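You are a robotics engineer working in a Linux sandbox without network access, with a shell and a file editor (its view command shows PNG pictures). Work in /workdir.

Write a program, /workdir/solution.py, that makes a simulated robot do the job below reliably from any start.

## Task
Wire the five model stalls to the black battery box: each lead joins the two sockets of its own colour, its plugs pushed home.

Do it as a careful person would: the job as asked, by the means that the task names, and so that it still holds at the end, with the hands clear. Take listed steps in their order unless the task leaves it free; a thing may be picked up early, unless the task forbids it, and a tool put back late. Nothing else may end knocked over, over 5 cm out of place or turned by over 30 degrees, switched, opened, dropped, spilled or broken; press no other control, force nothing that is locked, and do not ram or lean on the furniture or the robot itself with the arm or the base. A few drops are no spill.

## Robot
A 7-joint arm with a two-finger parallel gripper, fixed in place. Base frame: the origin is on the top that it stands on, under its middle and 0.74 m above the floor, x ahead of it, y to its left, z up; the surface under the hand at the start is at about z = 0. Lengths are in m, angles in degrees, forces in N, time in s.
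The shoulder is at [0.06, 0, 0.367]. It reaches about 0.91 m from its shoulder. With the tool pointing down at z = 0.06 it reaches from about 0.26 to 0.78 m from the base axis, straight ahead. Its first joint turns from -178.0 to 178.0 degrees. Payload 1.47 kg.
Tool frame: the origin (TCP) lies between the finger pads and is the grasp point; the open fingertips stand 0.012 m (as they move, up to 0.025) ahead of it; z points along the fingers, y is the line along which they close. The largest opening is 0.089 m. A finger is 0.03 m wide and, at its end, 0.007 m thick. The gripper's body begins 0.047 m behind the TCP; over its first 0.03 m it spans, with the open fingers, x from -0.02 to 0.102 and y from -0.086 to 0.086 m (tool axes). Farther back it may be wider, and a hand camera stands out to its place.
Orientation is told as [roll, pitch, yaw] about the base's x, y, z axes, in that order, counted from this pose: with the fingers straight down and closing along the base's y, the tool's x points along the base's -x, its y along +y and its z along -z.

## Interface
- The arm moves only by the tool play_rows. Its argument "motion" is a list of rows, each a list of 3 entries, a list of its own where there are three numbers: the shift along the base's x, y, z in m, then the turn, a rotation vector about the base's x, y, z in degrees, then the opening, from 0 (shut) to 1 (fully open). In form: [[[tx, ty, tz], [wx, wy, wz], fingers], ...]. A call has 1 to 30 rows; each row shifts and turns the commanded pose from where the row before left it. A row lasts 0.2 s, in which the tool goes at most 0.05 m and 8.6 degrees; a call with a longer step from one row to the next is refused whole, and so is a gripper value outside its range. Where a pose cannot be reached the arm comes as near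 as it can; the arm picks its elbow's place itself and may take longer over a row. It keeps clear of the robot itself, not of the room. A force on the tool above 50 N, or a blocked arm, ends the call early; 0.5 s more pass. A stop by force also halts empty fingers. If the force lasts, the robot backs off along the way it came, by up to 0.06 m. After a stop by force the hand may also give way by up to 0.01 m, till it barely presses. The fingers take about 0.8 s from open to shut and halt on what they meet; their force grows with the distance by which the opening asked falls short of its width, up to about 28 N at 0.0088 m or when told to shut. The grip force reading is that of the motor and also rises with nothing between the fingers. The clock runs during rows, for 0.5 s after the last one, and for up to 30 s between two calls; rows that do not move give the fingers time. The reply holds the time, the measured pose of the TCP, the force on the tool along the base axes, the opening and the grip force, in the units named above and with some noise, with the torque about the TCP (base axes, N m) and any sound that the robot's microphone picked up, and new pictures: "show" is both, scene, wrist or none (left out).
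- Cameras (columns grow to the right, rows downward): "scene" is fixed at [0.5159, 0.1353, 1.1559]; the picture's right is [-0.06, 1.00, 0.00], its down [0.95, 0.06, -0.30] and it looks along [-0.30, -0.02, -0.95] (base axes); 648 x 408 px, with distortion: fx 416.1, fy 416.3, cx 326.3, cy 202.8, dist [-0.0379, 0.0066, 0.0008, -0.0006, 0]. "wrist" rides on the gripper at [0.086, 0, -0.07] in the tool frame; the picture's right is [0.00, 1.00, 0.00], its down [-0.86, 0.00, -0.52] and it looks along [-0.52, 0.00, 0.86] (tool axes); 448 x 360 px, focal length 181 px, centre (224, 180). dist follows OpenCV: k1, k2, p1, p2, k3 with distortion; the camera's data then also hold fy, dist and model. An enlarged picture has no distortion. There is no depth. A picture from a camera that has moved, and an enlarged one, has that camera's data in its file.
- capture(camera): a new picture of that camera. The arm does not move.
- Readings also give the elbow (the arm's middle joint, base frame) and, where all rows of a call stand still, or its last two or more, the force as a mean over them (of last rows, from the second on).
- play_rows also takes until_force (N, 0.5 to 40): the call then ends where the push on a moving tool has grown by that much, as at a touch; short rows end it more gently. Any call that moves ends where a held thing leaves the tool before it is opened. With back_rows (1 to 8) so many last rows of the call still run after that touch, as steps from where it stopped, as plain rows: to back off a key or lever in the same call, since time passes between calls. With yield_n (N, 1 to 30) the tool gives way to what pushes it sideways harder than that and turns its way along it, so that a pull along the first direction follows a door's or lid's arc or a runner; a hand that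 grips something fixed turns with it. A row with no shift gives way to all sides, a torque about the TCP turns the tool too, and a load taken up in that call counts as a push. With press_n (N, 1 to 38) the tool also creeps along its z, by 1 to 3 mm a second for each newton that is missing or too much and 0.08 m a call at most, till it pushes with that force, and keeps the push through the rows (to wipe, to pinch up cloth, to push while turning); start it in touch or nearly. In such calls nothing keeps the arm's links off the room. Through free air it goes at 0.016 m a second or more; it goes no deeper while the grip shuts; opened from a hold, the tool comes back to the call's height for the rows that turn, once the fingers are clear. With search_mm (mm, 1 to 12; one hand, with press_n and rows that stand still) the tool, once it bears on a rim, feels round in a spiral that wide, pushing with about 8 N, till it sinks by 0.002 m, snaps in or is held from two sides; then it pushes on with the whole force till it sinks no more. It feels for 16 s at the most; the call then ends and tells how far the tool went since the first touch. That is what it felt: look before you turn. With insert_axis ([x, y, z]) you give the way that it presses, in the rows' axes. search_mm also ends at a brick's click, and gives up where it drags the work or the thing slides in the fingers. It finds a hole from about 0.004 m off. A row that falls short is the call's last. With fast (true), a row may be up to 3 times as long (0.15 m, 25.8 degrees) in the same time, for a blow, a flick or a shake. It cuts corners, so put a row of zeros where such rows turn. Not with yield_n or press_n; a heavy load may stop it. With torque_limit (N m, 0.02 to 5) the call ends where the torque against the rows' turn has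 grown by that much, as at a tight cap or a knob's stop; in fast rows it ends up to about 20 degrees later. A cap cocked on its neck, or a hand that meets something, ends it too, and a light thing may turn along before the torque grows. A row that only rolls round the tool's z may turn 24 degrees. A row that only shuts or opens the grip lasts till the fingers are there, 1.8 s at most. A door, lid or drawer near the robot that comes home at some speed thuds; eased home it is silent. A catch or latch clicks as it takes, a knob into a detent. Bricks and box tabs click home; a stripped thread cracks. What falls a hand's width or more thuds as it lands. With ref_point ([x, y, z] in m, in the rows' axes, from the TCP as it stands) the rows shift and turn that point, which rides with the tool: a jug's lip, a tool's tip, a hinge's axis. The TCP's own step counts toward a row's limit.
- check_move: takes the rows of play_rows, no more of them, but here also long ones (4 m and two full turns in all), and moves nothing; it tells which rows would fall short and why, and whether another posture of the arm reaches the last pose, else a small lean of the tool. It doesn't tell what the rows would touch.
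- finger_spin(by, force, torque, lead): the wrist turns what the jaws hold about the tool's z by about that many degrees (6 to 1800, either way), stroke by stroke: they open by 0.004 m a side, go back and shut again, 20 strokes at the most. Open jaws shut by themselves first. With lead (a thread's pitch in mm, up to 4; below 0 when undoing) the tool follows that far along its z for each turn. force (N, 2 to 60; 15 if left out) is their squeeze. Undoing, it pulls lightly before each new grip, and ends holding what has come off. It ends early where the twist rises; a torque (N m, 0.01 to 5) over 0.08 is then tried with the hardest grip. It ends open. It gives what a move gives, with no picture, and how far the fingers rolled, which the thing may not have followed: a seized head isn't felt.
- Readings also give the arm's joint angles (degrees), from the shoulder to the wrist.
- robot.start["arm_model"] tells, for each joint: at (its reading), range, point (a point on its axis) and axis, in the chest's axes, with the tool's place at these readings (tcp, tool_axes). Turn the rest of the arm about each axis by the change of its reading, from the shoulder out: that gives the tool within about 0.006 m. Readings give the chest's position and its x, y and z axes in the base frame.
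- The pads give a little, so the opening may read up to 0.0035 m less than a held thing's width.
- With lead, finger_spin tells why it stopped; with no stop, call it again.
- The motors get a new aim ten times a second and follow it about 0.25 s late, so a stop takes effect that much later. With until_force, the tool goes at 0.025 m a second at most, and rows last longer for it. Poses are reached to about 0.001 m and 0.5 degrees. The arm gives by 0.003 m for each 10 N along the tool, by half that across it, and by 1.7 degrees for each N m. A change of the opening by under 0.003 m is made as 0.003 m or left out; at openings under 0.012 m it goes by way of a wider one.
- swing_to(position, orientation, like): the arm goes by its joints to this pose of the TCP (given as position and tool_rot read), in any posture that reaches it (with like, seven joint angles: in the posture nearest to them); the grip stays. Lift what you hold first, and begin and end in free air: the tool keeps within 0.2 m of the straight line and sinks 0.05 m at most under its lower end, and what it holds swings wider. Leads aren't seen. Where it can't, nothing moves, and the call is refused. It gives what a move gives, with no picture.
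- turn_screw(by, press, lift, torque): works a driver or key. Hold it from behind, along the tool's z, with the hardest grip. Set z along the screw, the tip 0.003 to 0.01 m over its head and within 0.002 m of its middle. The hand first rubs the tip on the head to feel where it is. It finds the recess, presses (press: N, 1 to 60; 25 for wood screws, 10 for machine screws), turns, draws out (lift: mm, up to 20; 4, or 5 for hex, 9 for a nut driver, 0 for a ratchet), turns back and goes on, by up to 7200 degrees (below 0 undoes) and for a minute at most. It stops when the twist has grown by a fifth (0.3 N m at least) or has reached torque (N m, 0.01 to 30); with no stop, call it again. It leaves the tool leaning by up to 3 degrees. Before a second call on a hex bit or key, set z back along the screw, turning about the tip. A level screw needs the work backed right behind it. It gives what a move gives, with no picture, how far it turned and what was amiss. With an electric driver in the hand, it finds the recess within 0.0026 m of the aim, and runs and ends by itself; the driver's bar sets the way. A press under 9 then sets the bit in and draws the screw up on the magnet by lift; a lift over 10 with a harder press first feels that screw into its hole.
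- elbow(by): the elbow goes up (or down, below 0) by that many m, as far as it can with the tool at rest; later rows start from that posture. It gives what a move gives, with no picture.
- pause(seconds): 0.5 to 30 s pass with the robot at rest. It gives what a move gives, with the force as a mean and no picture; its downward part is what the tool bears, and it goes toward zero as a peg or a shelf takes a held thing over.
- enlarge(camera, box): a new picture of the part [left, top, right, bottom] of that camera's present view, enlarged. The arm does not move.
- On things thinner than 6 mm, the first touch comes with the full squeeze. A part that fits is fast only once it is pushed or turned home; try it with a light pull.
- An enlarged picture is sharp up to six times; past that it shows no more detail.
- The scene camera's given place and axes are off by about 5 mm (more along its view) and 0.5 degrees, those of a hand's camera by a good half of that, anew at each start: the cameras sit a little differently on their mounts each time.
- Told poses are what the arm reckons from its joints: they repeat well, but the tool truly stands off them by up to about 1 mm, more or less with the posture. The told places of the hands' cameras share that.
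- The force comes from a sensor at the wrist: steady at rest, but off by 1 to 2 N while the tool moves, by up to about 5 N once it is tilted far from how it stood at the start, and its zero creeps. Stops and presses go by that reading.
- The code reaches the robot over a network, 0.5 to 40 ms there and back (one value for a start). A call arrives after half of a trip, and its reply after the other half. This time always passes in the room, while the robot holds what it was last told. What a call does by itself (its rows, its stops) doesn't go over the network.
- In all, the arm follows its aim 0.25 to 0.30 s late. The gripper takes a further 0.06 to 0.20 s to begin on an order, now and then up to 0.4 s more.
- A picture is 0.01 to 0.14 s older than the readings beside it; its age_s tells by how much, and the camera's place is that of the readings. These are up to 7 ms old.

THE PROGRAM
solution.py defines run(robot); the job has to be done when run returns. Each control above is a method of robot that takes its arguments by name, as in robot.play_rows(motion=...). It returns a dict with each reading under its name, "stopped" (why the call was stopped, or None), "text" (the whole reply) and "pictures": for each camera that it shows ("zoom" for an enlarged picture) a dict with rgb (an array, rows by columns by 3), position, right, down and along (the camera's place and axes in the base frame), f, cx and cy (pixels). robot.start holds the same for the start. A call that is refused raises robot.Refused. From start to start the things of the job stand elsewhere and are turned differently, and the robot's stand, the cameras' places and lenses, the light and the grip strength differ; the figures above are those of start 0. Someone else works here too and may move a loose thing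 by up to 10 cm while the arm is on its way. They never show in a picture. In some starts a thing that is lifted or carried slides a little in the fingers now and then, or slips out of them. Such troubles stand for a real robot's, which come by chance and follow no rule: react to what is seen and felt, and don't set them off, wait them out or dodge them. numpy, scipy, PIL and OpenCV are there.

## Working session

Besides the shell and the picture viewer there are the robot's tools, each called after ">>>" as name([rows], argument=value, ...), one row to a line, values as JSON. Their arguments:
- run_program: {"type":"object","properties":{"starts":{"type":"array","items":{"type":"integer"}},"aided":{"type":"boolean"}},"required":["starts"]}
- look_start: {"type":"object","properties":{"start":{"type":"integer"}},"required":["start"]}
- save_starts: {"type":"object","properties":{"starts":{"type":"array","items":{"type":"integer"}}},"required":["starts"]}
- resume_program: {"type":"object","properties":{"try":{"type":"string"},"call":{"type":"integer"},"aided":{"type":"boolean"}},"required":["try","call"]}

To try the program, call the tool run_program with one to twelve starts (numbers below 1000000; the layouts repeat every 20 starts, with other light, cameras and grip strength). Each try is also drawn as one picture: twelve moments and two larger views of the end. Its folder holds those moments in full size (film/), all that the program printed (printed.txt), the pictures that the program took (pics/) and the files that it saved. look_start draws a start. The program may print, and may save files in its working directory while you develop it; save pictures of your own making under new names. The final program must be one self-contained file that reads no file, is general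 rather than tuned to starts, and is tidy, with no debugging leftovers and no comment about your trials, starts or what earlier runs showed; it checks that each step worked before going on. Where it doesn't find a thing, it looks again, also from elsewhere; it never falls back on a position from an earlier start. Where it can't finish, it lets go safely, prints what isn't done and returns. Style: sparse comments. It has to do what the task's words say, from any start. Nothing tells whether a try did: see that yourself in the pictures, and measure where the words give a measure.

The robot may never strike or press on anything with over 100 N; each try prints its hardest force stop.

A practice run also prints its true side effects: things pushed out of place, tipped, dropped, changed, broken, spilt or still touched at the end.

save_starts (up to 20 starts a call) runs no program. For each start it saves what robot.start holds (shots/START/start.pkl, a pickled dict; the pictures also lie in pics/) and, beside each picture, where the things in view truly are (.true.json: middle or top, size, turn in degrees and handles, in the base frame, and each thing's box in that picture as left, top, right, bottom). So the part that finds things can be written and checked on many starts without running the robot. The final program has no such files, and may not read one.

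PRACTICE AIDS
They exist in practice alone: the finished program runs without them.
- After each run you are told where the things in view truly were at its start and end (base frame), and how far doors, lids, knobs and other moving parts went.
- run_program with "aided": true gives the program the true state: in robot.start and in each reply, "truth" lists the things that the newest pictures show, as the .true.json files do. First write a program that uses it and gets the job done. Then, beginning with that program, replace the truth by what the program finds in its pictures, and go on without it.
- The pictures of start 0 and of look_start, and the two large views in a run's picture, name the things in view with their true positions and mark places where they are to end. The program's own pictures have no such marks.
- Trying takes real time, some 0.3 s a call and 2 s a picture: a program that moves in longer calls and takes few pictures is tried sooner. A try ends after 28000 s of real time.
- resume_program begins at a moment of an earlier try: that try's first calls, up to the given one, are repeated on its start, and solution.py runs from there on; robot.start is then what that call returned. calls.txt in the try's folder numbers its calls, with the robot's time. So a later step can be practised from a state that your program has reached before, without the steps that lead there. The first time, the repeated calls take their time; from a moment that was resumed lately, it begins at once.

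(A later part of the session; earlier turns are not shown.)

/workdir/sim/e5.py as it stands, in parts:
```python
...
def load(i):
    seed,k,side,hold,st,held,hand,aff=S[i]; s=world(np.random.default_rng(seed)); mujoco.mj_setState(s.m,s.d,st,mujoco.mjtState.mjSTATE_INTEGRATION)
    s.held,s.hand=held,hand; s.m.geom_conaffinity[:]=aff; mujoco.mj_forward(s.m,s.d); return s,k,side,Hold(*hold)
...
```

```bash
cd /workdir && sed -n 272,352p src/job.py; cat src/dev.py
```

```text
        place, turn = hand_pose(hold, plug)
        hard, soft = self.terrain.sink(self.open_hand, place, turn)
        log('grasp', round(hold.angle), np.round(side_and_lean(turn)), round(hard, 4), round(soft, 3))  # DEV
        if hard > 0.003:
            return []
        up = np.linspace(place, lifted(place, HIGH), 4)[:, None]
        q, cost = self.arm.kin.postures(place[None], turn[None])
        best_by_wind = {q[k, 0, 6] > 0: q[k, 0] for k in np.argsort(-cost[:, 0]) if np.isfinite(cost[k, 0])}
        found = []
        for posture in best_by_wind.values():
            strain = self.arm.kin.track(posture, up, np.tile(turn, (4, 1, 1, 1)))[1][0]
            if np.isfinite(strain):
                found.append((0.5 * strain + min(soft, 2) + 400 * max(hard, 0), posture))
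        return found

    def ranked(self, q, hold, ways):
        """Of some ways (cost, stations), the clear and reachable ones, best first: cost and the hand's poses."""
        if not ways:
            return []
        stations = np.array([way[1] for way in ways]).transpose(1, 0, 2)
        steps = np.concatenate([np.linspace(a, b, 5)[1:] for a, b in zip(stations, stations[1:])])
        turns = tool_axes(steps[..., 3], steps[..., 4])
        places = steps[..., :3] - turns @ hold.centre
        cost = np.array([way[0] for way in ways]) + 0.5 * self.arm.kin.track(q, places, turns)[1]
        found = [(cost[k], list(zip(places[:, k], turns[:, k]))) for k in np.argsort(cost) if np.isfinite(cost[k])]
        found = [way for way in found[:12]
                 if all(self.terrain.sink(self.shut_hand[::3], *pose)[0] < -0.002 for pose in way[1][3:])]
        log('ways', len(ways), [(round(c, 1), np.round(side_and_lean(p[-1][1]))) for c, p in found[:2]], 'best', cost.min().round(1))  # DEV
        return found

    def front(self):
        return np.degrees(self.pose[2])

    def trail_side(self, colour, centre):
        """On which side of the model a lead is laid out: that of its socket in the box, else its own."""
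        return np.sign(HOLES[self.sockets[colour][0], 1]) or np.sign(unplaced(centre, self.pose)[1])

    def clear_sides(self, hold, socket, best):
        """The sides from which the hand can push a plug home, with their costs."""
        found = []
        for side in best + np.arange(-120.0, 121.0, 10.0):
            pose = over_socket(hold, self.holes()[socket], self.front() + side, -DEPTH)
            hard, soft = self.terrain.sink(self.shut_hand, *pose)
            if hard < -0.001 and (socket < 5 or abs(side) > 45):
                found.append((min(soft, 2) + ((side - best) / 30) ** 2, self.front() + side))
        return sorted(found)[:8]

    def over_eave(self, colour):
        return placed(EAVE + [0, HOLES[self.sockets[colour][1], 1], 0], self.pose)

    def layings(self, colour, hold, start):
        """Ways that lift a loose lead till it hangs free, lay it out beside the model and bring the plug in."""
        box = self.sockets[colour][0]
        out = self.trail_side(colour, start[:3])
        if hold.angle > 56:
            ends = [(0, station(lifted(self.over_eave(colour), 0.2), self.front(), 0))]
        else:
            ends = [(cost, station(self.holes()[box] + 0.15 * UP, side, -hold.angle))
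                    for cost, side in self.clear_sides(hold, box, -30 * out)[:3]]
        ways = []
        for first in windings(start):
            top = station([max(first[0], 0.3), np.clip(first[1], -0.38, 0.38), FLY], np.clip(first[3], -100, 100), 0)
            for n, (ahead, lean) in enumerate(((0.09, -30), (0.09, -10), (0.05, 0))):
                land = placed(np.array([ahead, 0.3 * out, 0]), self.pose)
                flight = [station(land + z * UP, self.front() - 45 * out, lean) for z in (FLY, 0.2)]
                ways += [(cost + n + (first[3] / 300) ** 2, [first, first + station(0.05 * UP, 0, 0), top, *flight, end])
                         for cost, end in ends]
        return ways

    def fetchings(self, colour, start):
        """Ways that bring a lead's second plug over its stall, from behind so that the cord clears the roofs."""
        anchor, local = self.anchor(colour), unplaced(start[:3], self.pose)
        behind = placed(np.array([max(local[0], 0.13), local[1], 0.2]), self.pose) - anchor
        behind = anchor + behind * min(1, CORD / np.linalg.norm(behind))
        return [((first[3] / 150) ** 2, [first, first + station(0.05 * UP, 0, 0), station(behind, first[3] / 2, 0),
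                                         station(lifted(self.over_eave(colour), 0.2), self.front(), 0)])
                for first in windings(start)]

    def carries(self, colour, hold, start, q):
        loose = self.anchor(colour) is None
        return self.ranked(q, hold, self.layings(colour, hold, start) if loose else self.fetchings(colour, start))


import pickle, time
np.set_printoptions(precision=4, suppress=True, linewidth=220, legacy='1.25') if np.__version__ >= '2' else np.set_printoptions(precision=4, suppress=True, linewidth=220)
TRUTH = {'now': [], 'n': 0, 'call': 0}
def log(*a):
    with open('log.txt', 'a') as f:
        print(*a, file=f)
def true_plugs(colour):
    out = []
    for t in TRUTH['now']:
        if t['name'] == colour + ' plug':
            tilt = np.radians(t['tilt']); ax = -np.cos(tilt) * UP + np.sin(tilt) * heading(t['yaw'] - 90.0)
            out.append((np.array(t['centre']) + 0.001 * ax, ax))
    return out
def plug_error(colour, p):
    T = true_plugs(colour)
    if not T: return ''
    c, ax = min(T, key=lambda t: np.linalg.norm(t[0] - p.centre))
    return f'err{((p.centre - c) * 1000).round(1)}mm {np.degrees(np.arccos(np.clip(abs(ax @ p.axis), -1, 1))):.0f}deg'
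def model_error(pose):
    for t in TRUTH['now']:
        if t['name'].startswith('model'):
            return f"merr{((pose[:2] - t['centre'][:2]) * 1000).round(1)} {np.degrees(pose[2]) - t['yaw'] - 90:.1f} at {t['centre'][:2]}"
    return ''
def true_hold(job, colour, view):
    a = job.arm
    T = [t for t in TRUTH['now'] if t['name'] == colour + ' plug']
    if not T: return job.hold
    t = min(T, key=lambda t: np.linalg.norm(np.array(t['centre']) - a.tcp))
    side, lean = side_and_lean(a.axes)
    ang = min([t['tilt'] - lean, -t['tilt'] - lean], key=lambda x: abs(x - job.hold.angle))
    c = (np.array(t['centre']) - a.tcp) @ a.axes + 0.001 * pin_axis(ang)
    log('  HELD', colour, (c * 1000).round(1), 'a', round(ang, 1), 'guess', (job.hold.centre * 1000).round(1), round(job.hold.angle, 1), 'lean', round(lean, 1), 'world', t['centre'], 'pic', TRUTH['n'] - 1)
    return Hold(c * [1, 0, 1], ang)
def final_log(job):
    T = [t for t in TRUTH['now'] if t['name'].endswith(' plug')]
    out = []
    for c in COLOURS:
        for k in job.sockets[c]:
            h = job.holes()[k]; d = [np.array(t['centre']) - h for t in T if t['name'].startswith(c)]
            d = min(d, key=lambda x: np.linalg.norm(x[:2])) if d else None
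            out.append(f"{c}{k}:" + ('?' if d is None else f"{(d[2] - 0.014) * 1000:.0f}" if np.linalg.norm(d[:2]) < 0.005 else 'OUT'))
    log('FINAL', *out, 'cpu', round(time.process_time()))
class Spy:
    def __init__(self, robot):
        self.r = robot; self.start = self.last = robot.start; self.Refused = robot.Refused
    def __getattr__(self, name):
        def call(**kw):
            TRUTH['call'] += 1
            try:
                d = getattr(self.r, name)(**kw)
            except self.Refused as e:
                log('  #', TRUTH['call'], name, 'REFUSED', str(e)[:200]); raise
            if name == 'check_move':
                if d.get('would fall short'): log('  # check', str(d.get('would fall short'))[:200])
            elif name in ('capture', 'enlarge'):
                pic = dict(list(d['pictures'].values())[0]); TRUTH['now'] = d.get('truth') or []
                e = self.last; pic.update(tcp=np.array(e['position']), R=Rotation.from_euler('xyz', e['tool_rot'], degrees=True).as_matrix() @ TOOL_DOWN, opening=e['opening'], truth=d.get('truth'))
                pickle.dump(pic, open(f"v{TRUTH['n']:03d}.pkl", 'wb')); log('  # pic', TRUTH['n']); TRUTH['n'] += 1
            else:
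                self.last = d
                opts = {k: v for k, v in kw.items() if k in ('until_force', 'press_n')}
                log('  #', TRUTH['call'], name[:5], opts or '', d['time'], d['position'], np.round(d['joint angles']).astype(int), d['opening'], d['ft_force'], d.get('heard') or '', (d['stopped'] or '')[:90])
            return d
        return call
```

```bash
cd /workdir && cat src/see.py src/plug.py src/world.py
```

```text
COLOURS = ("white", "red", "yellow", "green", "blue")
LENS = np.array([0.086, 0.0, -0.07])


def ramp(x, zero, one):
    return np.clip((x - zero) / (one - zero), 0.0, 1.0)


def corners(x, y, z):
    return np.array([[a, b, c] for a in x for b in y for c in z])


def disc(radius, size=None):
    n = int(np.ceil(size or radius))
    r = np.hypot(*np.mgrid[-n:n + 1, -n:n + 1])
    return np.float32(np.clip(radius + 0.5 - r, 0, 1))


def ring_mean(image, inner, outer):
    kernel = disc(outer) - (disc(inner, outer) if inner else 0)
    return cv2.filter2D(image, -1, kernel / kernel.sum(), borderType=cv2.BORDER_CONSTANT)


def tints_of(rgb, scale):
    """How much each pixel looks like each lead colour, from 0 to 1; `scale` is in pixels per metre."""
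    rgb = cv2.GaussianBlur(np.float32(rgb) / 255, (0, 0), 0.6)
    red, green, blue = cv2.split(rgb)
    hue, sat, val = cv2.split(cv2.cvtColor(rgb, cv2.COLOR_RGB2HSV))
    hue = (hue + 60) % 360 - 60
    lit = ramp(val * sat, 0.06, 0.12)
    # Overexposed wood turns yellow and then white, but unlike a plug's highlight it does so over a wide area.
    clipped = ramp(green, 0.94, 0.98)
    glare = ramp(cv2.blur(clipped, (int(0.07 * scale) + 1,) * 2), 0.18, 0.28)
    pale = ramp(red, 0.96, 0.99) * ramp(blue - 0.6 * green, 0, 0.06)
    yellow = lit * ramp(hue + 30 * (sat - 0.4), 43, 49) * ramp(hue, 85, 72) * ramp(sat, 0.2, 0.3)
    return {
        "white": ramp(sat, 0.27, 0.15) * ramp(val, 0.45, 0.58) * (1 - glare * clipped * ramp(blue, 0.97, 0.92)),
        "red": lit * ramp(hue - 20 * (sat - 0.6), 11, 6) * ramp(hue, -30, -20) * ramp(sat, 0.33, 0.45),
        "yellow": np.maximum(yellow * (1 - pale), clipped * pale * (1 - glare) * ramp(blue, 0.94, 0.9)),
        "green": lit * ramp(hue, 72, 90) * ramp(hue, 152, 142) * ramp(sat, 0.15, 0.25),
        "blue": lit * ramp(hue, 195, 207) * ramp(hue, 255, 242) * ramp(sat, 0.22, 0.36),
    }


def finger_boxes(opening):
    """Boxes (x, y, z ranges in the tool frame) that hold the finger on the +y side."""
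    half = opening / 2
    tip = 0.025 - 0.013 * (opening / 0.089) ** 2
    return [((-0.0155, 0.0155), (half, half + 0.0075), (tip - 0.046, tip)),
            ((-0.009, 0.009), (half, half + 0.0145), (tip - 0.046, tip - 0.008)),
            ((-0.013, 0.013), (half, half + 0.026), (tip - 0.06, tip - 0.038)),
            ((-0.012, 0.012), (half, 0.062 + 0.27 * opening), (tip - 0.09, tip - 0.06))]


class View:
    """A picture of the hand camera, with the camera's place corrected by `mount`."""

    def __init__(self, picture, tcp, tool, opening, mount):
        self.rgb = picture["rgb"]
        self.tcp, self.tool, self.opening = tcp, tool, opening
        self.told_origin = np.array(picture["position"], float)
        self.told_axes = np.column_stack([picture[k] for k in ("right", "down", "along")])
        self.f = picture["f"]
        self.centre = np.array([picture["cx"], picture["cy"]]) - 0.5
        self.set_mount(mount)
        self.clear = self.clear_of_hand()
        self.tints = {c: t * self.clear for c, t in tints_of(self.rgb, self.f / max(self.origin[2], 0.14)).items()}

    def set_mount(self, mount):
        self.origin = self.told_origin + self.told_axes @ mount[:3]
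        self.axes = self.told_axes @ Rotation.from_rotvec(mount[3:]).as_matrix()

    def depth(self, points):
        return (points - self.origin) @ self.axes[:, 2]

    def project(self, points):
        d = (points - self.origin) @ self.axes
        return self.centre + self.f * d[..., :2] / np.maximum(d[..., 2:], 0.004)

    def ray(self, pixel):
        d = (np.asarray(pixel, float) - self.centre) / self.f
        return unit(d @ self.axes[:, :2].T + self.axes[:, 2])

    def on_level(self, pixel, z):
        ray = self.ray(pixel)
        return self.origin + ray * (z - self.origin[2]) / ray[..., 2:]

    def sample(self, image, points):
        pixel = np.float32(self.project(points))
        shape = pixel.shape[:-1]
        pixel = pixel.reshape(1, -1, 2) if len(shape) != 2 else pixel
        return cv2.remap(image, pixel[..., 0], pixel[..., 1], cv2.INTER_LINEAR).reshape(shape + image.shape[2:])

    def clear_of_hand(self):
        clear = np.ones(self.rgb.shape[:2], np.float32)
        boxes = [corners(*b) * [1, s, 1] for b in finger_boxes(self.opening) for s in (-1, 1)]
        for box in boxes + [corners((-0.03, 0.028), (-0.058, 0.058), (-0.075, -0.044))]:
            pixel = np.clip(self.project(self.tcp + box @ self.tool.T), -5000, 5000)
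            cv2.fillConvexPoly(clear, cv2.convexHull(np.int32(pixel)), 0.0)
        return clear


def grid(low, high, cell, z):
    x, y = np.meshgrid(np.arange(low[0], high[0], cell), np.arange(low[1], high[1], cell), indexing="ij")
    return np.dstack([x, y, np.full_like(x, z)])


def plan_view(views, layer, points):
    """Mean of a layer of the views at the points, over the views that show each point."""
    total = sum(v.sample((layer(v).T * v.clear.T).T, points) for v in views)
    seen = sum(v.sample(v.clear, points) for v in views)
    return (total.T / np.maximum(seen, 0.5).T).T


# The model in its own frame: x from the battery box to the stalls, y along the rows.
SLOTS = np.arange(-2, 3)
BOX_HOLES = np.array([[-0.070, 0.052 * k, 0.042] for k in SLOTS])
STALL_HOLES = np.array([[0.010, 0.064 * k, 0.028] for k in SLOTS])
HOLES = np.vstack([BOX_HOLES, STALL_HOLES])
ROOFS = np.array([[0.073, 0.064 * k, 0.075] for k in SLOTS])


def placed(points, pose):
    c, s = np.cos(pose[2]), np.sin(pose[2])
    return points @ np.array([[c, s, 0], [-s, c, 0], [0, 0, 1]]) + [pose[0], pose[1], 0.0]


def unplaced(points, pose):
    return placed(points - [pose[0], pose[1], 0.0], (0.0, 0.0, -pose[2]))


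def find_model(views):
    """Rough pose of the model, from its rows of coloured rings, blocks and roofs, and how well it fits."""
    low, high, cell = np.array([-0.05, -0.6]), np.array([0.7, 0.7]), 0.003
    parts = []
    for spots, inner, outer, rim in ((BOX_HOLES, 0.006, 0.012, 0.024), (STALL_HOLES, 0, 0.014, 0.03),
                                     (ROOFS, 0, 0.025, 0.05)):
        points = grid(low, high, cell, spots[0, 2])
        answers = []
        for colour in COLOURS:
            tint = plan_view(views, lambda v: v.tints[colour], points)
            answers.append(ring_mean(tint, inner / cell, outer / cell)
                           - ring_mean(tint, 1.35 * outer / cell, rim / cell))
        parts.append((spots, np.pad(np.clip(np.max(answers, 0), 0, 0.7), 60)))
    rows, cols = points.shape[:2]
    best = (0.0, None)
    for yaw in np.radians(np.arange(-90, 90, 1.5)):
        score = np.zeros((rows, cols), np.float32)
        for spots, answer in parts:
            for i, j in np.int32(np.round(placed(spots, (0, 0, yaw))[:, :2] / cell)) + 60:
                score += answer[i:i + rows, j:j + cols]
        i, j = np.unravel_index(score.argmax(), score.shape)
        if score[i, j] / 15 > best[0]:
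            best = (score[i, j] / 15, np.array([*(low + cell * np.array([i, j])), yaw]))
    return best[1], best[0]


def find_hole(view, place, on_box, reach):
    """The socket's centre, on the level of `place` and within `reach` of it, or None."""
    cell = 0.0004
    span = (0.017 if on_box else 0.009) / cell
    n = int(np.ceil(span)) + int(reach / cell)
    points = grid((-n, -n), (n + 1, n + 1), 1, 0) * cell + place
    rgb = view.sample(np.float32(view.rgb), points)
    if on_box:
        feature = rgb.max(2)
        pattern = disc(0.012 / cell, span) - disc(0.0063 / cell, span)
    else:
        middle = rgb[n - 25:n + 26, n - 25:n + 26].reshape(-1, 3)
        feature = np.minimum(np.linalg.norm(rgb - np.median(middle, 0), axis=2), 70).astype(np.float32)
        pattern = disc(0.0037 / cell, span)
    match = cv2.matchTemplate(feature, pattern, cv2.TM_CCOEFF_NORMED)
    i, j = np.unravel_index(match.argmax(), match.shape)
    if match[i, j] < 0.6 or not (0 < i < len(match) - 1 and 0 < j < len(match) - 1):
        return None
    fine = [(a - c) / (2 * (a - 2 * b + c) - 1e-9) for a, b, c in (match[i - 1:i + 2, j], match[i, j - 1:j + 2])]
    found = place + cell * np.array([i + fine[0] - len(match) // 2, j + fine[1] - len(match) // 2, 0])
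    around = found + span * cell * heading(np.arange(0, 360, 45))
    return found if view.sample(view.clear, around).min() > 0.5 else None


def sight_holes(views, pose, reach, skip=()):
    sights = []
    for view in views:
        for k, place in enumerate(placed(HOLES, pose)):
            found = None if k in skip else find_hole(view, place, k < 5, reach)
            if found is not None:
                sights.append((view, k, view.project(found)))
    return sights


def misses(sights, holes):
    return np.array([(v.project(holes[k]) - pixel) * v.depth(holes[k]) / v.f for v, k, pixel in sights])


# A plug in its own frame: the origin in the middle of its body, x toward the pin.
Plug = namedtuple("Plug", "centre axis match")
TIP = 0.023
BODY = np.vstack([corners((-a, a), (-b, b), (-c, c)) for a, b, c in
                  ((0.013, 0.0048, 0.0048), (0.0118, 0.006, 0.0048), (0.0118, 0.0048, 0.006))])
RELIEF = np.array([[x, r * np.cos(a), r * np.sin(a)] for x, r in ((-0.012, 0.0036), (-0.029, 0.002))
                   for a in np.radians(np.arange(0, 360, 45))])


def plug_frame(axis):
    across = unit(np.cross(UP, axis) + [1e-9, 0, 0])
    return np.array([axis, across, np.cross(axis, across)])


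def outside(pixels, shape):
    """How far each pixel lies outside the convex hull of the shape's pixels."""
    hull = cv2.convexHull(np.float32(shape), returnPoints=False)[:, 0]
    first, second = shape[hull], shape[np.roll(hull, -1)]
    normals = unit((second - first)[:, ::-1] * [1, -1])
    return (pixels @ normals.T - (normals * first).sum(1)).max(1)


class Patch:
    """Samples of one colour in a view, round the place where a plug is sought."""

    def __init__(self, view, tint, usable, place, span=0.036, n=56):
        self.view = view
        self.scale = view.f / view.depth(place)
        steps = np.linspace(-span, span, n) * self.scale
        pixels = np.float32(np.dstack(np.meshgrid(steps, steps)) + view.project(place))
        smooth = cv2.GaussianBlur(tint, (0, 0), max(0.3, 0.35 * (steps[1] - steps[0])))
        keep = cv2.remap(usable, pixels[..., 0], pixels[..., 1], cv2.INTER_LINEAR) > 0.9
        self.tint = cv2.remap(smooth, pixels[..., 0], pixels[..., 1], cv2.INTER_LINEAR)[keep]
        self.pixels = pixels[keep].astype(float)

    def gap(self, centre, frame):
        return np.minimum(*[outside(self.pixels, self.view.project(centre + part @ frame))
                            for part in (BODY, RELIEF)]) / self.scale

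    def misfit(self, centre, frame, blur):
        return ramp(self.gap(centre, frame), blur, -blur) - self.tint

    def match(self, centre, frame):
        """The colour's share inside the outline, less its share just round it."""
        gap = self.gap(centre, frame)
        inner, rim = self.tint[gap < -0.0006], self.tint[(gap > 0.0012) & (gap < 0.007)]
        return inner.mean() - rim.mean() if len(inner) > 50 and len(rim) > 80 else 0.0


def fit_plug(patches, centre, axis, slack=(0.02, 0.02, 0.02, 1.0, 0.3), blurs=(0.003, 0.0012)):
    """The pose near the given one whose outline fits the patches: centre, axis and match."""
    slack, frame = np.array(slack), plug_frame(axis)

    def pose(x):
        return centre + x[:3], plug_frame(unit(axis + x[3:] @ frame[1:]))

    def residual(x, blur):
        return np.concatenate([p.misfit(*pose(x), blur) for p in patches] + [2 * x / slack])

    x = np.zeros(5)
    for blur in blurs:
        x = least_squares(residual, x, args=(blur,), x_scale=[1, 1, 1, 60, 60], max_nfev=14, ftol=1e-4).x
    centre, frame = pose(x)
    return Plug(centre, frame[0], float(np.mean([p.match(centre, frame) for p in patches])))


def plug_spots(views, tints, around, reach):
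    """Places where all the views show a lump of the colour as thick as a plug."""
    cell, levels = 0.002, np.arange(0.006, 0.1, 0.005)
    answers = []
    for z in levels:
        points = grid(around[:2] - reach, around[:2] + reach, cell, z)
        tint = np.min([v.sample(t, points) for v, t in zip(views, tints)], 0)
        answers.append(ring_mean(tint, 0, 2.2) + 0.5 * ring_mean(tint, 2.2, 5.5)
                       - 1.5 * ring_mean(tint, 8.5, 11.5) - z)
    best = np.max(answers, 0)
    peaks = np.argwhere((best == cv2.dilate(best, np.ones((11, 11)))) & (best > 0.7))
    peaks = sorted(peaks, key=lambda p: -best[p[0], p[1]])[:6]
    return [np.array([*points[i, j, :2], levels[np.argmax([a[i, j] for a in answers])]]) for i, j in peaks]


def find_plugs(views, colour, usable, around, reach):
    """The loose plugs of a colour; `usable` masks out what else has that colour in each view."""
    tints = [v.tints[colour] * u for v, u in zip(views, usable)]
    plugs = []
    for spot in plug_spots(views, tints, around, reach):
        patches = [Patch(v, t, u, spot) for v, t, u in zip(views, tints, usable)]
        axes = heading(np.arange(0.0, 360.0, 20.0))
        axis = min(axes, key=lambda a: sum(np.sum(p.misfit(spot, plug_frame(a), 0.003) ** 2) for p in patches))
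        first = fit_plug(patches, spot, axis)
        plug = max(first, fit_plug(patches, first.centre, -first.axis), key=lambda p: p.match)
        if plug.match > 0.55:
            plugs.append(plug)
    kept = []
    for plug in sorted(plugs, key=lambda p: p.centre[2] - p.match):
        if all(np.linalg.norm(v.project(plug.centre) - v.project(p.centre)) * v.depth(p.centre) / v.f > 0.009
               for p in kept for v in views):
            kept.append(plug)
    return kept


BOARD = 0.014
STAND = [(corners((-0.2, 0.133), (-0.14, 0.215), [0]), 0.10), (corners((-0.15, -0.05), (0.118, 0.218), [0]), 2.0),
         ([0.06, 0, 0] + 0.067 * heading(np.arange(0.0, 360.0, 20.0)), 2.0)]
BASE = ((-0.105, 0.105), (-0.165, 0.165), 0.016)
PARTS = ([((-0.095, -0.045), (-0.135, 0.135), 0.042)]
         + [((x - 0.016, x + 0.016), (y - 0.016, y + 0.016), z) for x, y, z in STALL_HOLES]
         + [((x, 0.10), (-0.157, 0.157), 0.0712 + 0.215 * (x - 0.044)) for x in np.arange(0.044, 0.1, 0.01)])


def skin(box, step):
    """Points on the faces of a box."""
    ticks = [np.linspace(a, b, int(np.ceil((b - a) / step)) + 1) for a, b in box]
    points = corners(*ticks)
    return points[(np.isclose(points, points[0]) | np.isclose(points, points[-1])).any(1)]


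def hand_points(opening):
    """Points on the hand and the wrist, in the tool frame."""
    fingers = np.vstack([skin(box, 0.0055) for box in finger_boxes(opening)])
    lens_axes = np.array([[-0.86, 0, -0.52], [0, 1, 0], [-0.52, 0, 0.86]])
    camera = LENS + skin(((-0.0125, 0.0145), (-0.0125, 0.0125), (-0.031, -0.003)), 0.007) @ lens_axes
    stalk = np.linspace([0.09, 0, -0.095], [0.037, 0, -0.125], 8)
    rim = heading(np.arange(0.0, 360.0, 12.0))
    wrist = [r * rim + [0, 0, z] for r, z in ((0.048, -0.145), (0.05, -0.17), (0.052, -0.2), (0.08, -0.225),
                                               (0.09, -0.26), (0.08, -0.3))]
    return np.vstack([fingers, fingers * [1, -1, 1], camera, stalk, *wrist,
                      skin(((-0.023, 0.023), (-0.052, 0.052), (-0.077, -0.047)), 0.008),
                      skin(((-0.038, 0.038), (-0.052, 0.052), (-0.145, -0.077)), 0.011),
                      skin(((-0.056, -0.033), (-0.025, 0.025), (-0.125, -0.084)), 0.01)])


class Terrain:
    """Heights of what stands on the table: `hard` must not be touched, `soft` is better avoided."""

    LOW, HIGH, CELL, TALL = np.array([-0.3, -0.9]), np.array([0.9, 0.9]), 0.002, 0.3

    def __init__(self, views, model_pose):
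        step = 0.006
        points = grid(self.LOW, self.HIGH, step, BOARD)
        hue, sat, _ = cv2.split(cv2.cvtColor(plan_view(views, lambda v: np.float32(v.rgb) / 255, points),
                                             cv2.COLOR_RGB2HSV))
        near = np.linalg.norm(points[..., :2] - model_pose[:2], axis=2) < 0.6
        table_hue = np.percentile(hue[near & (sat > 0.3) & (hue > 5) & (hue < 45)], 30)
        local = np.abs(unplaced(points, model_pose))
        on_model = (local[..., 0] < BASE[0][1]) & (local[..., 1] < BASE[1][1])
        beside = near & ~on_model & (local[..., 0] < 0.24)
        self.boards = self.rectangles(beside & (hue > table_hue + 5.5) & (hue < 62) & (sat > 0.2), step)
        clutter = np.full(hue.shape, self.TALL, np.float32)
        bare = [self.wood(v, table_hue) for v in views]
        for z in np.arange(0.2, -0.001, -0.01):
            points[..., 2] = z
            clutter[np.max([v.sample(b, points) for v, b in zip(views, bare)], 0) > 0.7] = z
        clutter[(local[..., 0] < 0.15) & (local[..., 1] < 0.21)] = 0
        clutter[(points[..., 0] < 0.16) & (np.abs(points[..., 1] - 0.0375) < 0.21)] = 0
        on_board = np.zeros(hue.shape, np.uint8)
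        for board in self.boards:
            cv2.fillConvexPoly(on_board, np.int32(np.round((board - self.LOW) / step)[:, ::-1]), 1)
        clutter[on_board > 0] = 0
        clutter = cv2.morphologyEx(clutter, cv2.MORPH_OPEN, np.ones((4, 4)))
        beyond = (clutter > 0) & (points[..., 0] > 0.5)
        clutter[int(np.percentile(beyond.argmax(0)[np.abs(points[0, :, 1]) < 0.4], 70)):] = 2.0
        shape = np.int32(np.round((self.HIGH - self.LOW) / self.CELL))
        self.clutter = cv2.resize(cv2.dilate(clutter, np.ones((3, 3))), tuple(shape[::-1]))
        self.build(model_pose, [], [])

    def wood(self, view, table_hue):
        """Where a view shows the bare table or a bare board."""
        hue, sat, val = cv2.split(cv2.cvtColor(np.float32(view.rgb) / 255, cv2.COLOR_RGB2HSV))
        most = np.full(hue.shape, table_hue + 6, np.float32)
        for board in self.boards:
            outline = np.c_[board + 0.015 * unit(board - board.mean(0)), np.full(4, BOARD)]
            cv2.fillConvexPoly(most, np.int32(np.clip(view.project(outline), -5000, 5000)), 70.0)
        return view.clear * ((hue > table_hue - 9) & (hue < most) & (sat > 0.25) & (val > 0.15))

    def rectangles(self, mask, step):
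        mask = cv2.morphologyEx(np.uint8(mask), cv2.MORPH_OPEN, np.ones((2, 2)))
        mask = cv2.morphologyEx(mask, cv2.MORPH_CLOSE, np.ones((7, 7)))
        mask = cv2.morphologyEx(mask, cv2.MORPH_OPEN, np.ones((9, 9)))
        found = []
        for contour in cv2.findContours(mask, cv2.RETR_EXTERNAL, cv2.CHAIN_APPROX_NONE)[0]:
            middle, size, angle = cv2.minAreaRect(contour)
            if 0.1 < min(size) * step and max(size) * step < 0.4:
                found.append(self.LOW + step * cv2.boxPoints((middle, np.add(size, 1), angle))[:, ::-1])
        return found

    def raise_to(self, heights, outline, z):
        mask = np.zeros(heights.shape, np.uint8)
        cv2.fillConvexPoly(mask, cv2.convexHull(np.int32(16 * (outline[:, 1::-1] - self.LOW[::-1]) / self.CELL)),
                           1, shift=4)
        np.maximum(heights, z, out=heights, where=mask > 0)

    def build(self, model_pose, seated, loose):
        """Draws the maps anew, with the sockets that hold a plug and the loose plugs."""
        self.ground = np.zeros_like(self.clutter)
        for board in self.boards:
            self.raise_to(self.ground, board, BOARD)
        self.raise_to(self.ground, placed(corners(*BASE[:2], [0]), model_pose), BASE[2])
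        things = self.clutter.copy()
        for outline, z in STAND:
            self.raise_to(things, outline, z)
        for x, y, z in PARTS:
            self.raise_to(things, placed(corners(x, y, [0]), model_pose), z)
        for plug in loose:
            body = plug.centre + BODY @ plug_frame(plug.axis)
            self.raise_to(things, body, body[:, 2].max())
        cords = np.zeros_like(things)
        square = corners((-1, 1), (-1, 1), [0])
        for hole in placed(HOLES[list(seated)], model_pose):
            self.raise_to(things, hole + 0.0075 * square, hole[2] + 0.039)
            self.raise_to(cords, hole + 0.02 * square, hole[2] + 0.08)
        self.hard = np.maximum(self.ground, things)
        wide = cv2.dilate(things, np.uint8(disc(3.5) > 0.5))
        self.soft = np.maximum(cords, np.where(wide > 0, wide + 0.005, 0))

    def at(self, heights, points):
        index = np.int32((points[..., :2] - self.LOW) / self.CELL + 0.5)
        index = np.clip(index, 0, np.array(heights.shape) - 1)
        return heights[index[..., 0], index[..., 1]]

    def sink(self, cloud, place, turn):
        """How deep the hand would stand in the hard map, and how much of it in the soft one."""
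        points = place + cloud @ turn.T
        return ((self.at(self.hard, points) - points[:, 2]).max(),
                np.clip(self.at(self.soft, points) - points[:, 2], 0, 0.02).sum())
```

```bash
cd /workdir && cat hd.py t16.py t15.py lg.py ov.py ed.py build.py devlib.py
```

```text
exec(open('ov.py').read().split("if __name__")[0])
def helds(pat):
    out=[]
    for f in sorted(glob.glob(f'runs/{pat}/log.txt')):
        r=f.split('/')[1]
        for l in open(f):
            if l.startswith('  HELD'):
                x=[float(t) for t in re.findall(r'-?\d+\.?\d*(?:e-?\d+)?',l)]
                out.append(dict(r=r,c=l.split()[1],t=np.array(x[:3])/1000,a=x[3],g=np.array(x[4:7])/1000,ga=x[7],lean=x[8],pic=int(x[-1])))
    return out
if __name__=='__main__':
    H=helds('022*'); print(len(H)); rng=np.random.default_rng(int(sys.argv[1])); ims=[]
    for i in sorted(rng.choice(len(H),24,replace=False)):
        h=H[i]; im=L(f"runs/{h['r']}/v{h['pic']:03d}.pkl")['rgb'][:,94:354,::-1].copy(); cv2.putText(im,f"{i} a{h['a']:.0f}",(4,18),0,.6,(0,255,255),2); ims.append(cv2.resize(im,None,fx=.85,fy=.85,interpolation=cv2.INTER_AREA))
    sheet(ims,8)
exec(open('hd.py').read().split("if __name__")[0])
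H=helds('022*'); ims=[]
for i in map(int,sys.argv[1:]):
    h=H[i]; v=V(f"runs/{h['r']}/v{h['pic']:03d}.pkl",mount_of(h['r'])); K=3.2
    im=cv2.resize(v.rgb[50:310,174:274,::-1],None,fx=K,fy=K,interpolation=cv2.INTER_CUBIC)
    ax=pin_axis(h['a']); nr=pin_axis(h['a']+90); c=h['t']
    for al,no,y,col in [(23,0,0,(0,0,255))]+[(a,n,y,(255,0,255) if n>0 else (0,255,255)) for a in (13,-13) for n in (6,-6) for y in (6,-6)]+[(-25,0,0,(0,0,255))]:
        p=(v.project(v.tcp+v.tool@(c+(al*ax+no*nr+[0,y,0])/1000))-[174,50]+.5)*K-.5; cv2.drawMarker(im,tuple(np.int32(p).tolist()),col,0,9)
    cv2.putText(im,f"{i} a{h['a']:.0f}",(4,18),0,.6,(0,255,255),2); ims.append(im)
sheet(ims,6)
exec(open('devlib.py').read())
import json
def mock(n):
    st=L(f'shots/{n}/start.pkl'); T=json.load(open(glob.glob(f'shots/{n}/pics/*scene*.true.json')[0]))
    T=T['things']; P=lambda cs:np.mean([t['centre'] for t in T if t['name'].endswith('plug') and t['name'].split()[0] in cs],0); Y=lambda c:[t['yaw'] for t in T if t['name']==c+' plug'][0]+90.
    class R: start=st
    j=Job(R); m=([t for t in T if t['name'].startswith('model')]+[dict(centre=[.23+.025*(n%5),P(['white'])[1]-.235],yaw=-90)])[0]
    j.pose=np.array([*m['centre'][:2],np.radians(m['yaw']+90)])
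    t=Terrain.__new__(Terrain); t.clutter=np.zeros(np.int32(np.round((t.HIGH-t.LOW)/t.CELL)),np.float32); t.clutter[int((0.63+.3)/.002):]=2
    t.boards=[placed(corners((-.03,.22),(-w,w),[0]),(*P(cs)[:2],np.radians(Y(cs[0]))))[:,:2] for cs,w in ((('white','red','blue'),.125),(('yellow','green'),.085))]
    j.terrain=t; j.sockets={'white': (3, 5), 'red': (2, 9), 'yellow': (1, 8), 'green': (4, 7), 'blue': (0, 6)}
    for c in COLOURS:
        j.loose[c]=[Plug(np.array(p['centre']),heading(p['yaw']-90.),1) for p in T if p['name']==c+' plug']
        if j.loose[c]: j.expected[c]=np.mean([p.centre for p in j.loose[c]],0)
    j.redraw(); return j
def one(n):
    global log
    j=mock(n); out=[f'{n} {j.pose.round(2)}']
    for c in j.order():
        if not j.loose[c]: out.append(c[0]+':?'); j.seated|=set(j.sockets[c]); continue
        last=[]; log=lambda *a:last.append(a) if a[0]=='PLAN' else None
        t0=time.time()
        try: p,h,q=j.plan(c,j.loose[c]); s=f'{c[0]}:{h.angle:.0f}/{last[-1][-1]}'
        except Stuck: s=c[0]+':X'
        j.seated.add(j.sockets[c][0]); j.loose[c]=[]
        w=j.trail_side(c,j.expected[c]); B=Plug(placed(np.array([.04,.29*w,.02]),j.pose),heading(55.*w),1)
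        try:
            p,h,q=j.plan(c,[B]); s+=f' {last[-1][-1]}'
            k=j.sockets[c][1]; edge=j.over_eave(c); turn=tool_axes(j.front(),-40.); pl=edge+.02*UP-turn@corner_hold(90.).centre
            cost=j.arm.kin.postures(pl[None],turn[None])[1].min(); s+=f' p{cost:.1f}/{j.terrain.sink(j.shut_hand,pl,turn)[0]>0:d}'
            box=j.sockets[c][0]; s+=' s%d'%j.clear_sides(Hold(np.array([.013,0,.032]),18.),k,60*np.sign(HOLES[k,1]-HOLES[box,1]))[0][1]
        except Stuck: s+=' X'
        j.seated.add(j.sockets[c][1]); out.append(s)
    return ' | '.join(out)+f' t{time.time()-t0:.1f}'
if __name__=='__main__':
    from multiprocessing import Pool
    for r in Pool(2).imap(one,range(20)): print(r,flush=True)
import sys,re
r=sys.argv[1]; want=sys.argv[2:] 
blocks=open(f'runs/{r}/log.txt').read().split('=====')[1:]
for n,b in enumerate(blocks):
    if want and str(n) not in want: continue
    L=b.splitlines(); out=[f'{n}:'+L[0].strip()]
    for l in L[1:]:
        w=l.split(); num=lambda s:[float(x) for x in re.findall(r'-?\d+\.?\d*(?:e-?\d+)?',s)]
        if want:
            if not l.startswith(('grasp','ways')) and not l.startswith('  # pic'): print(re.sub(r'\s+',' ',l).replace("{'until_force': ",'u').replace('stopped in row','STOP').replace('the force on the tool changed by as much as was ask','')[:165])
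            continue
        if l.startswith('PLAN'): x=num(l); out.append(f'at({x[0]:.2f},{x[1]:.2f},{x[2]:.3f})a{x[3]:.0f}')
        elif l.startswith('SIGHT'): out.append('s'+w[w.index('slope')+1]+'/'+w[w.index('slope')+2])
        elif l.startswith('touch'): out.append('t%.0f'%num(l)[-1])
        elif l.startswith('  HELD'): x=num(l); out.append(f'({x[0]:.0f},{x[2]:.0f},{x[3]:.0f})')
        elif l.startswith('PIVOT'): out.append('PIV%.0f'%num(l)[0])
        elif l.startswith('track'):
            m=re.search(r'merr\[(.*?)\]',l); e=max(map(abs,num(m.group(1)))) if m else 0
            if e>1.5: out.append(f'merr{e:.0f}')
        elif l.startswith('contact'): out.append('c%.1f'%num(l)[2])
        elif l.startswith('SEARCH'): x=num(l); out.append(f'SEARCH({x[0]:.0f},{x[1]:.0f},{x[2]:.0f})')
        elif l.startswith('push'): x=num(l); out.append(f'p{x[0]:.0f}:{x[3]:.1f}'+'s'*('snap' in l))
        elif l.startswith(('STUCK','HOOKED','LOST','CRASH','FINAL','NOTE')): out.append('!'+' '.join(w[1:] if l.startswith('STUCK') else w).replace('the ',''))
        elif 'play_' in l and 'stopped in row' in l and 'as much as' not in l and 'press_n' not in l: out.append('#'+w[1]+'HARD')
    print(' '.join(out))
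exec(open('devlib.py').read())
import re
def mount_of(r):
    l=[x for x in open(f'runs/{r}/log.txt') if x.startswith('calibrate')][0]
    return np.array([float(x) for x in re.search(r'\[(.*?)\]',l).group(1).split()])[:6]
def tplugs(v,c=None):
    out=[]
    for t in v.truth or []:
        if t['name'].endswith(' plug') and (c is None or t['name'].startswith(c)):
            tilt=np.radians(t['tilt']); ax=-np.cos(tilt)*UP+np.sin(tilt)*heading(t['yaw']-90.)
            out.append(Plug(np.array(t['centre'])+.001*ax,ax,1))
    return out
def draw(im,v,p,col,k=1):
    for part in (BODY,RELIEF):
        px=(v.project(p.centre+part@plug_frame(p.axis))+.5)*k-.5
        cv2.polylines(im,[cv2.convexHull(np.int32(np.clip(px,-3000,3000)*16))],True,col,1,cv2.LINE_AA,4)
if __name__=='__main__':
    r=sys.argv[1]; ims=[]
    for n in sys.argv[2:]:
        v=V(f'runs/{r}/v{int(n):03d}.pkl',mount_of(r))
        for im in (v.rgb[...,::-1],tintpic(v)):
            im=cv2.resize(im[70:290,114:334],None,fx=2,fy=2,interpolation=cv2.INTER_CUBIC); v2=V(f'runs/{r}/v{int(n):03d}.pkl',mount_of(r)); v2.centre=v2.centre-[114,70]
            for p in tplugs(v): draw(im,v2,p,(255,0,255),2)
            ims.append(im)
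    sheet(ims,4)
import sys
def sub(f,*pairs):
    s=open(f'src/{f}.py').read()
    for a,b in zip(pairs[::2],pairs[1::2]):
        assert s.count(a)==1,(s.count(a),a[:70]); s=s.replace(a,b)
    open(f'src/{f}.py','w').write(s)
def between(f,a,b,new):
    s=open(f'src/{f}.py').read(); assert s.count(a)==1,(s.count(a),a); i=s.index(a); k=s.index(b,i+1) if b else len(s)
    open(f'src/{f}.py','w').write(s[:i]+new+s[k:])
import sys
final='final' in sys.argv
names=open('order.txt').read().split()
s=''.join(open(f'src/{n}.py').read() for n in names)
if final: s=''.join(l for l in s.splitlines(True) if '# DEV' not in l)
else: s+=open('src/dev.py').read()
for a in sys.argv[1:]:
    if a.endswith('.py'): s+=open(a).read()
open('solution.py','w').write(s); compile(s,'solution.py','exec'); print(len(s.splitlines()),'lines')
import symtable,builtins
top=symtable.symtable(s,'s','exec'); known={x.get_name() for x in top.get_symbols() if x.is_assigned() or x.is_imported() or x.is_namespace()}|set(dir(builtins))
def walk(t):
    for x in t.get_symbols():
        if x.is_referenced() and x.is_global() and x.get_name() not in known: print('UNDEFINED',x.get_name(),'in',t.get_name())
    for c in t.get_children(): walk(c)
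walk(top)
import pickle,glob,sys,time
src=''.join(open(f'src/{n}.py').read() for n in open('order.txt').read().split())
exec(compile(src,'all','exec'))
log=lambda *a:None
plug_error=lambda *a:''
np.set_printoptions(precision=4,suppress=True,linewidth=170)
def L(f): return pickle.load(open(f,'rb'))
def V(f,mount=np.zeros(6)):
    p=L(f); v=View(p,p['tcp'],p['R'],p['opening'],mount); v.truth=p.get('truth'); return v
PAL={'white':(255,255,255),'red':(0,0,255),'yellow':(0,255,255),'green':(0,255,0),'blue':(255,60,0)}
def tintpic(v):
    o=sum(v.tints[c][...,None]*np.array(PAL[c]) for c in COLOURS)+(1-v.clear)[...,None]*np.array([80,0,80])
    return np.uint8(np.clip(o,0,255))
def sheet(ims,cols,name='v/a.png'):
    ims=list(ims)
    h=max(i.shape[0] for i in ims); w=max(i.shape[1] for i in ims)
    M=np.zeros((-(-len(ims)//cols)*h,cols*w,3),np.uint8)
    for k,i in enumerate(ims): M[k//cols*h:k//cols*h+i.shape[0],k%cols*w:k%cols*w+i.shape[1]]=i
    cv2.imwrite(name,M)
```

```bash
cd /workdir && sed -i 's/split("if __name__")/split("\\nif __"+"name__")/' hd.py t16.py && head -2 hd.py t16.py && python3 hd.py 3
```

```text
==> hd.py <==
exec(open('ov.py').read().split("\nif __"+"name__")[0])
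def helds(pat):

==> t16.py <==
exec(open('hd.py').read().split("\nif __"+"name__")[0])
H=helds('022*'); ims=[]
224
```

View /workdir/v/a.png

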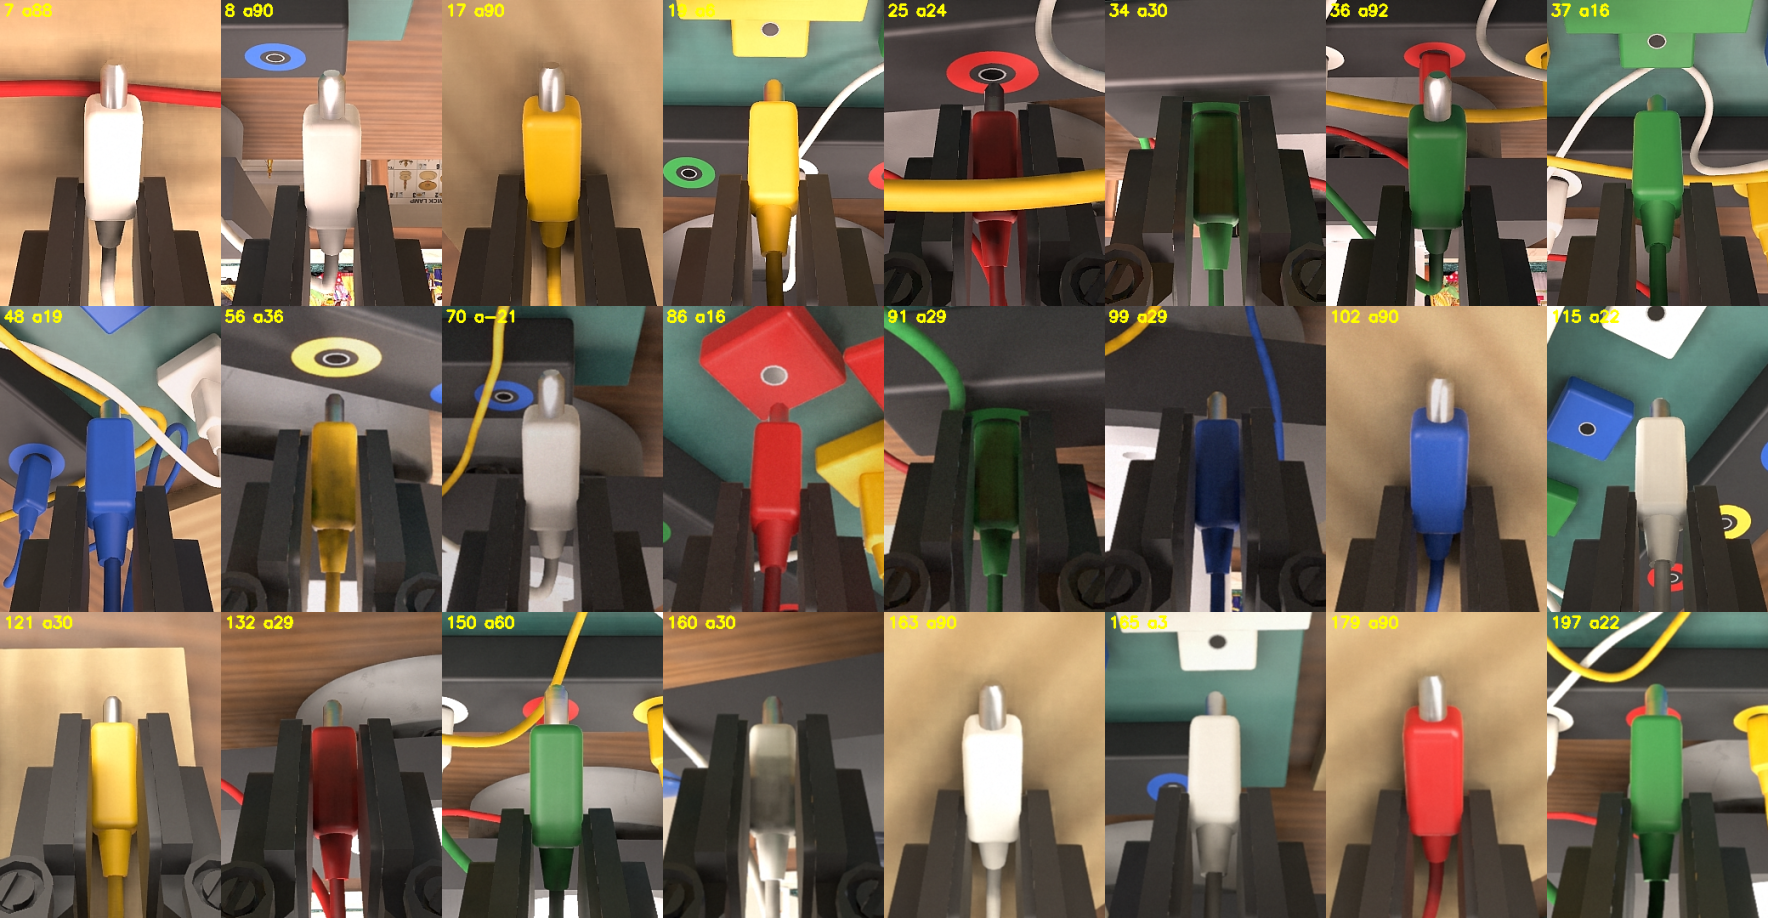

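```bash
cd /workdir && python3 t16.py 17 37 86 115 197 121; grep -m3 HELD runs/022_start0/log.txt; python3 - <<'E'
import pickle
p=pickle.load(open('/workdir/runs/022_start0/v040.pkl','rb'))
print([t for t in p['truth'] if 'plug' in t['name']][:1], p.keys(), p['rgb'].shape)
E
```

```text
  HELD white [-8.5 -0.4 26.5] a 30.2 guess [-8.3 -0.  27. ] 30.0 lean 59.8 world [0.209, 0.163, 0.02] pic 14
  HELD white [-8.   0.3 26.1] a 34.9 guess [-8.5 -0.  26.5] 30.2 lean -29.9 world [0.205, 0.002, 0.131] pic 17
  HELD white [-8.3  0.1 26.1] a 34.0 guess [-8.   0.  26.1] 34.9 lean -35.0 world [0.204, 0.003, 0.078] pic 18
[{'name': 'red plug', 'centre': [0.209, 0.286, 0.02], 'size': [0.012, 0.012, 0.048], 'yaw': -90.0, 'tilt': 90, 'foot_top_z': [0.014, 0.026]}] dict_keys(['position', 'right', 'down', 'along', 'f', 'cx', 'cy', 'age_s', 'rgb', 'tcp', 'R', 'opening', 'truth']) (360, 448, 3)
```

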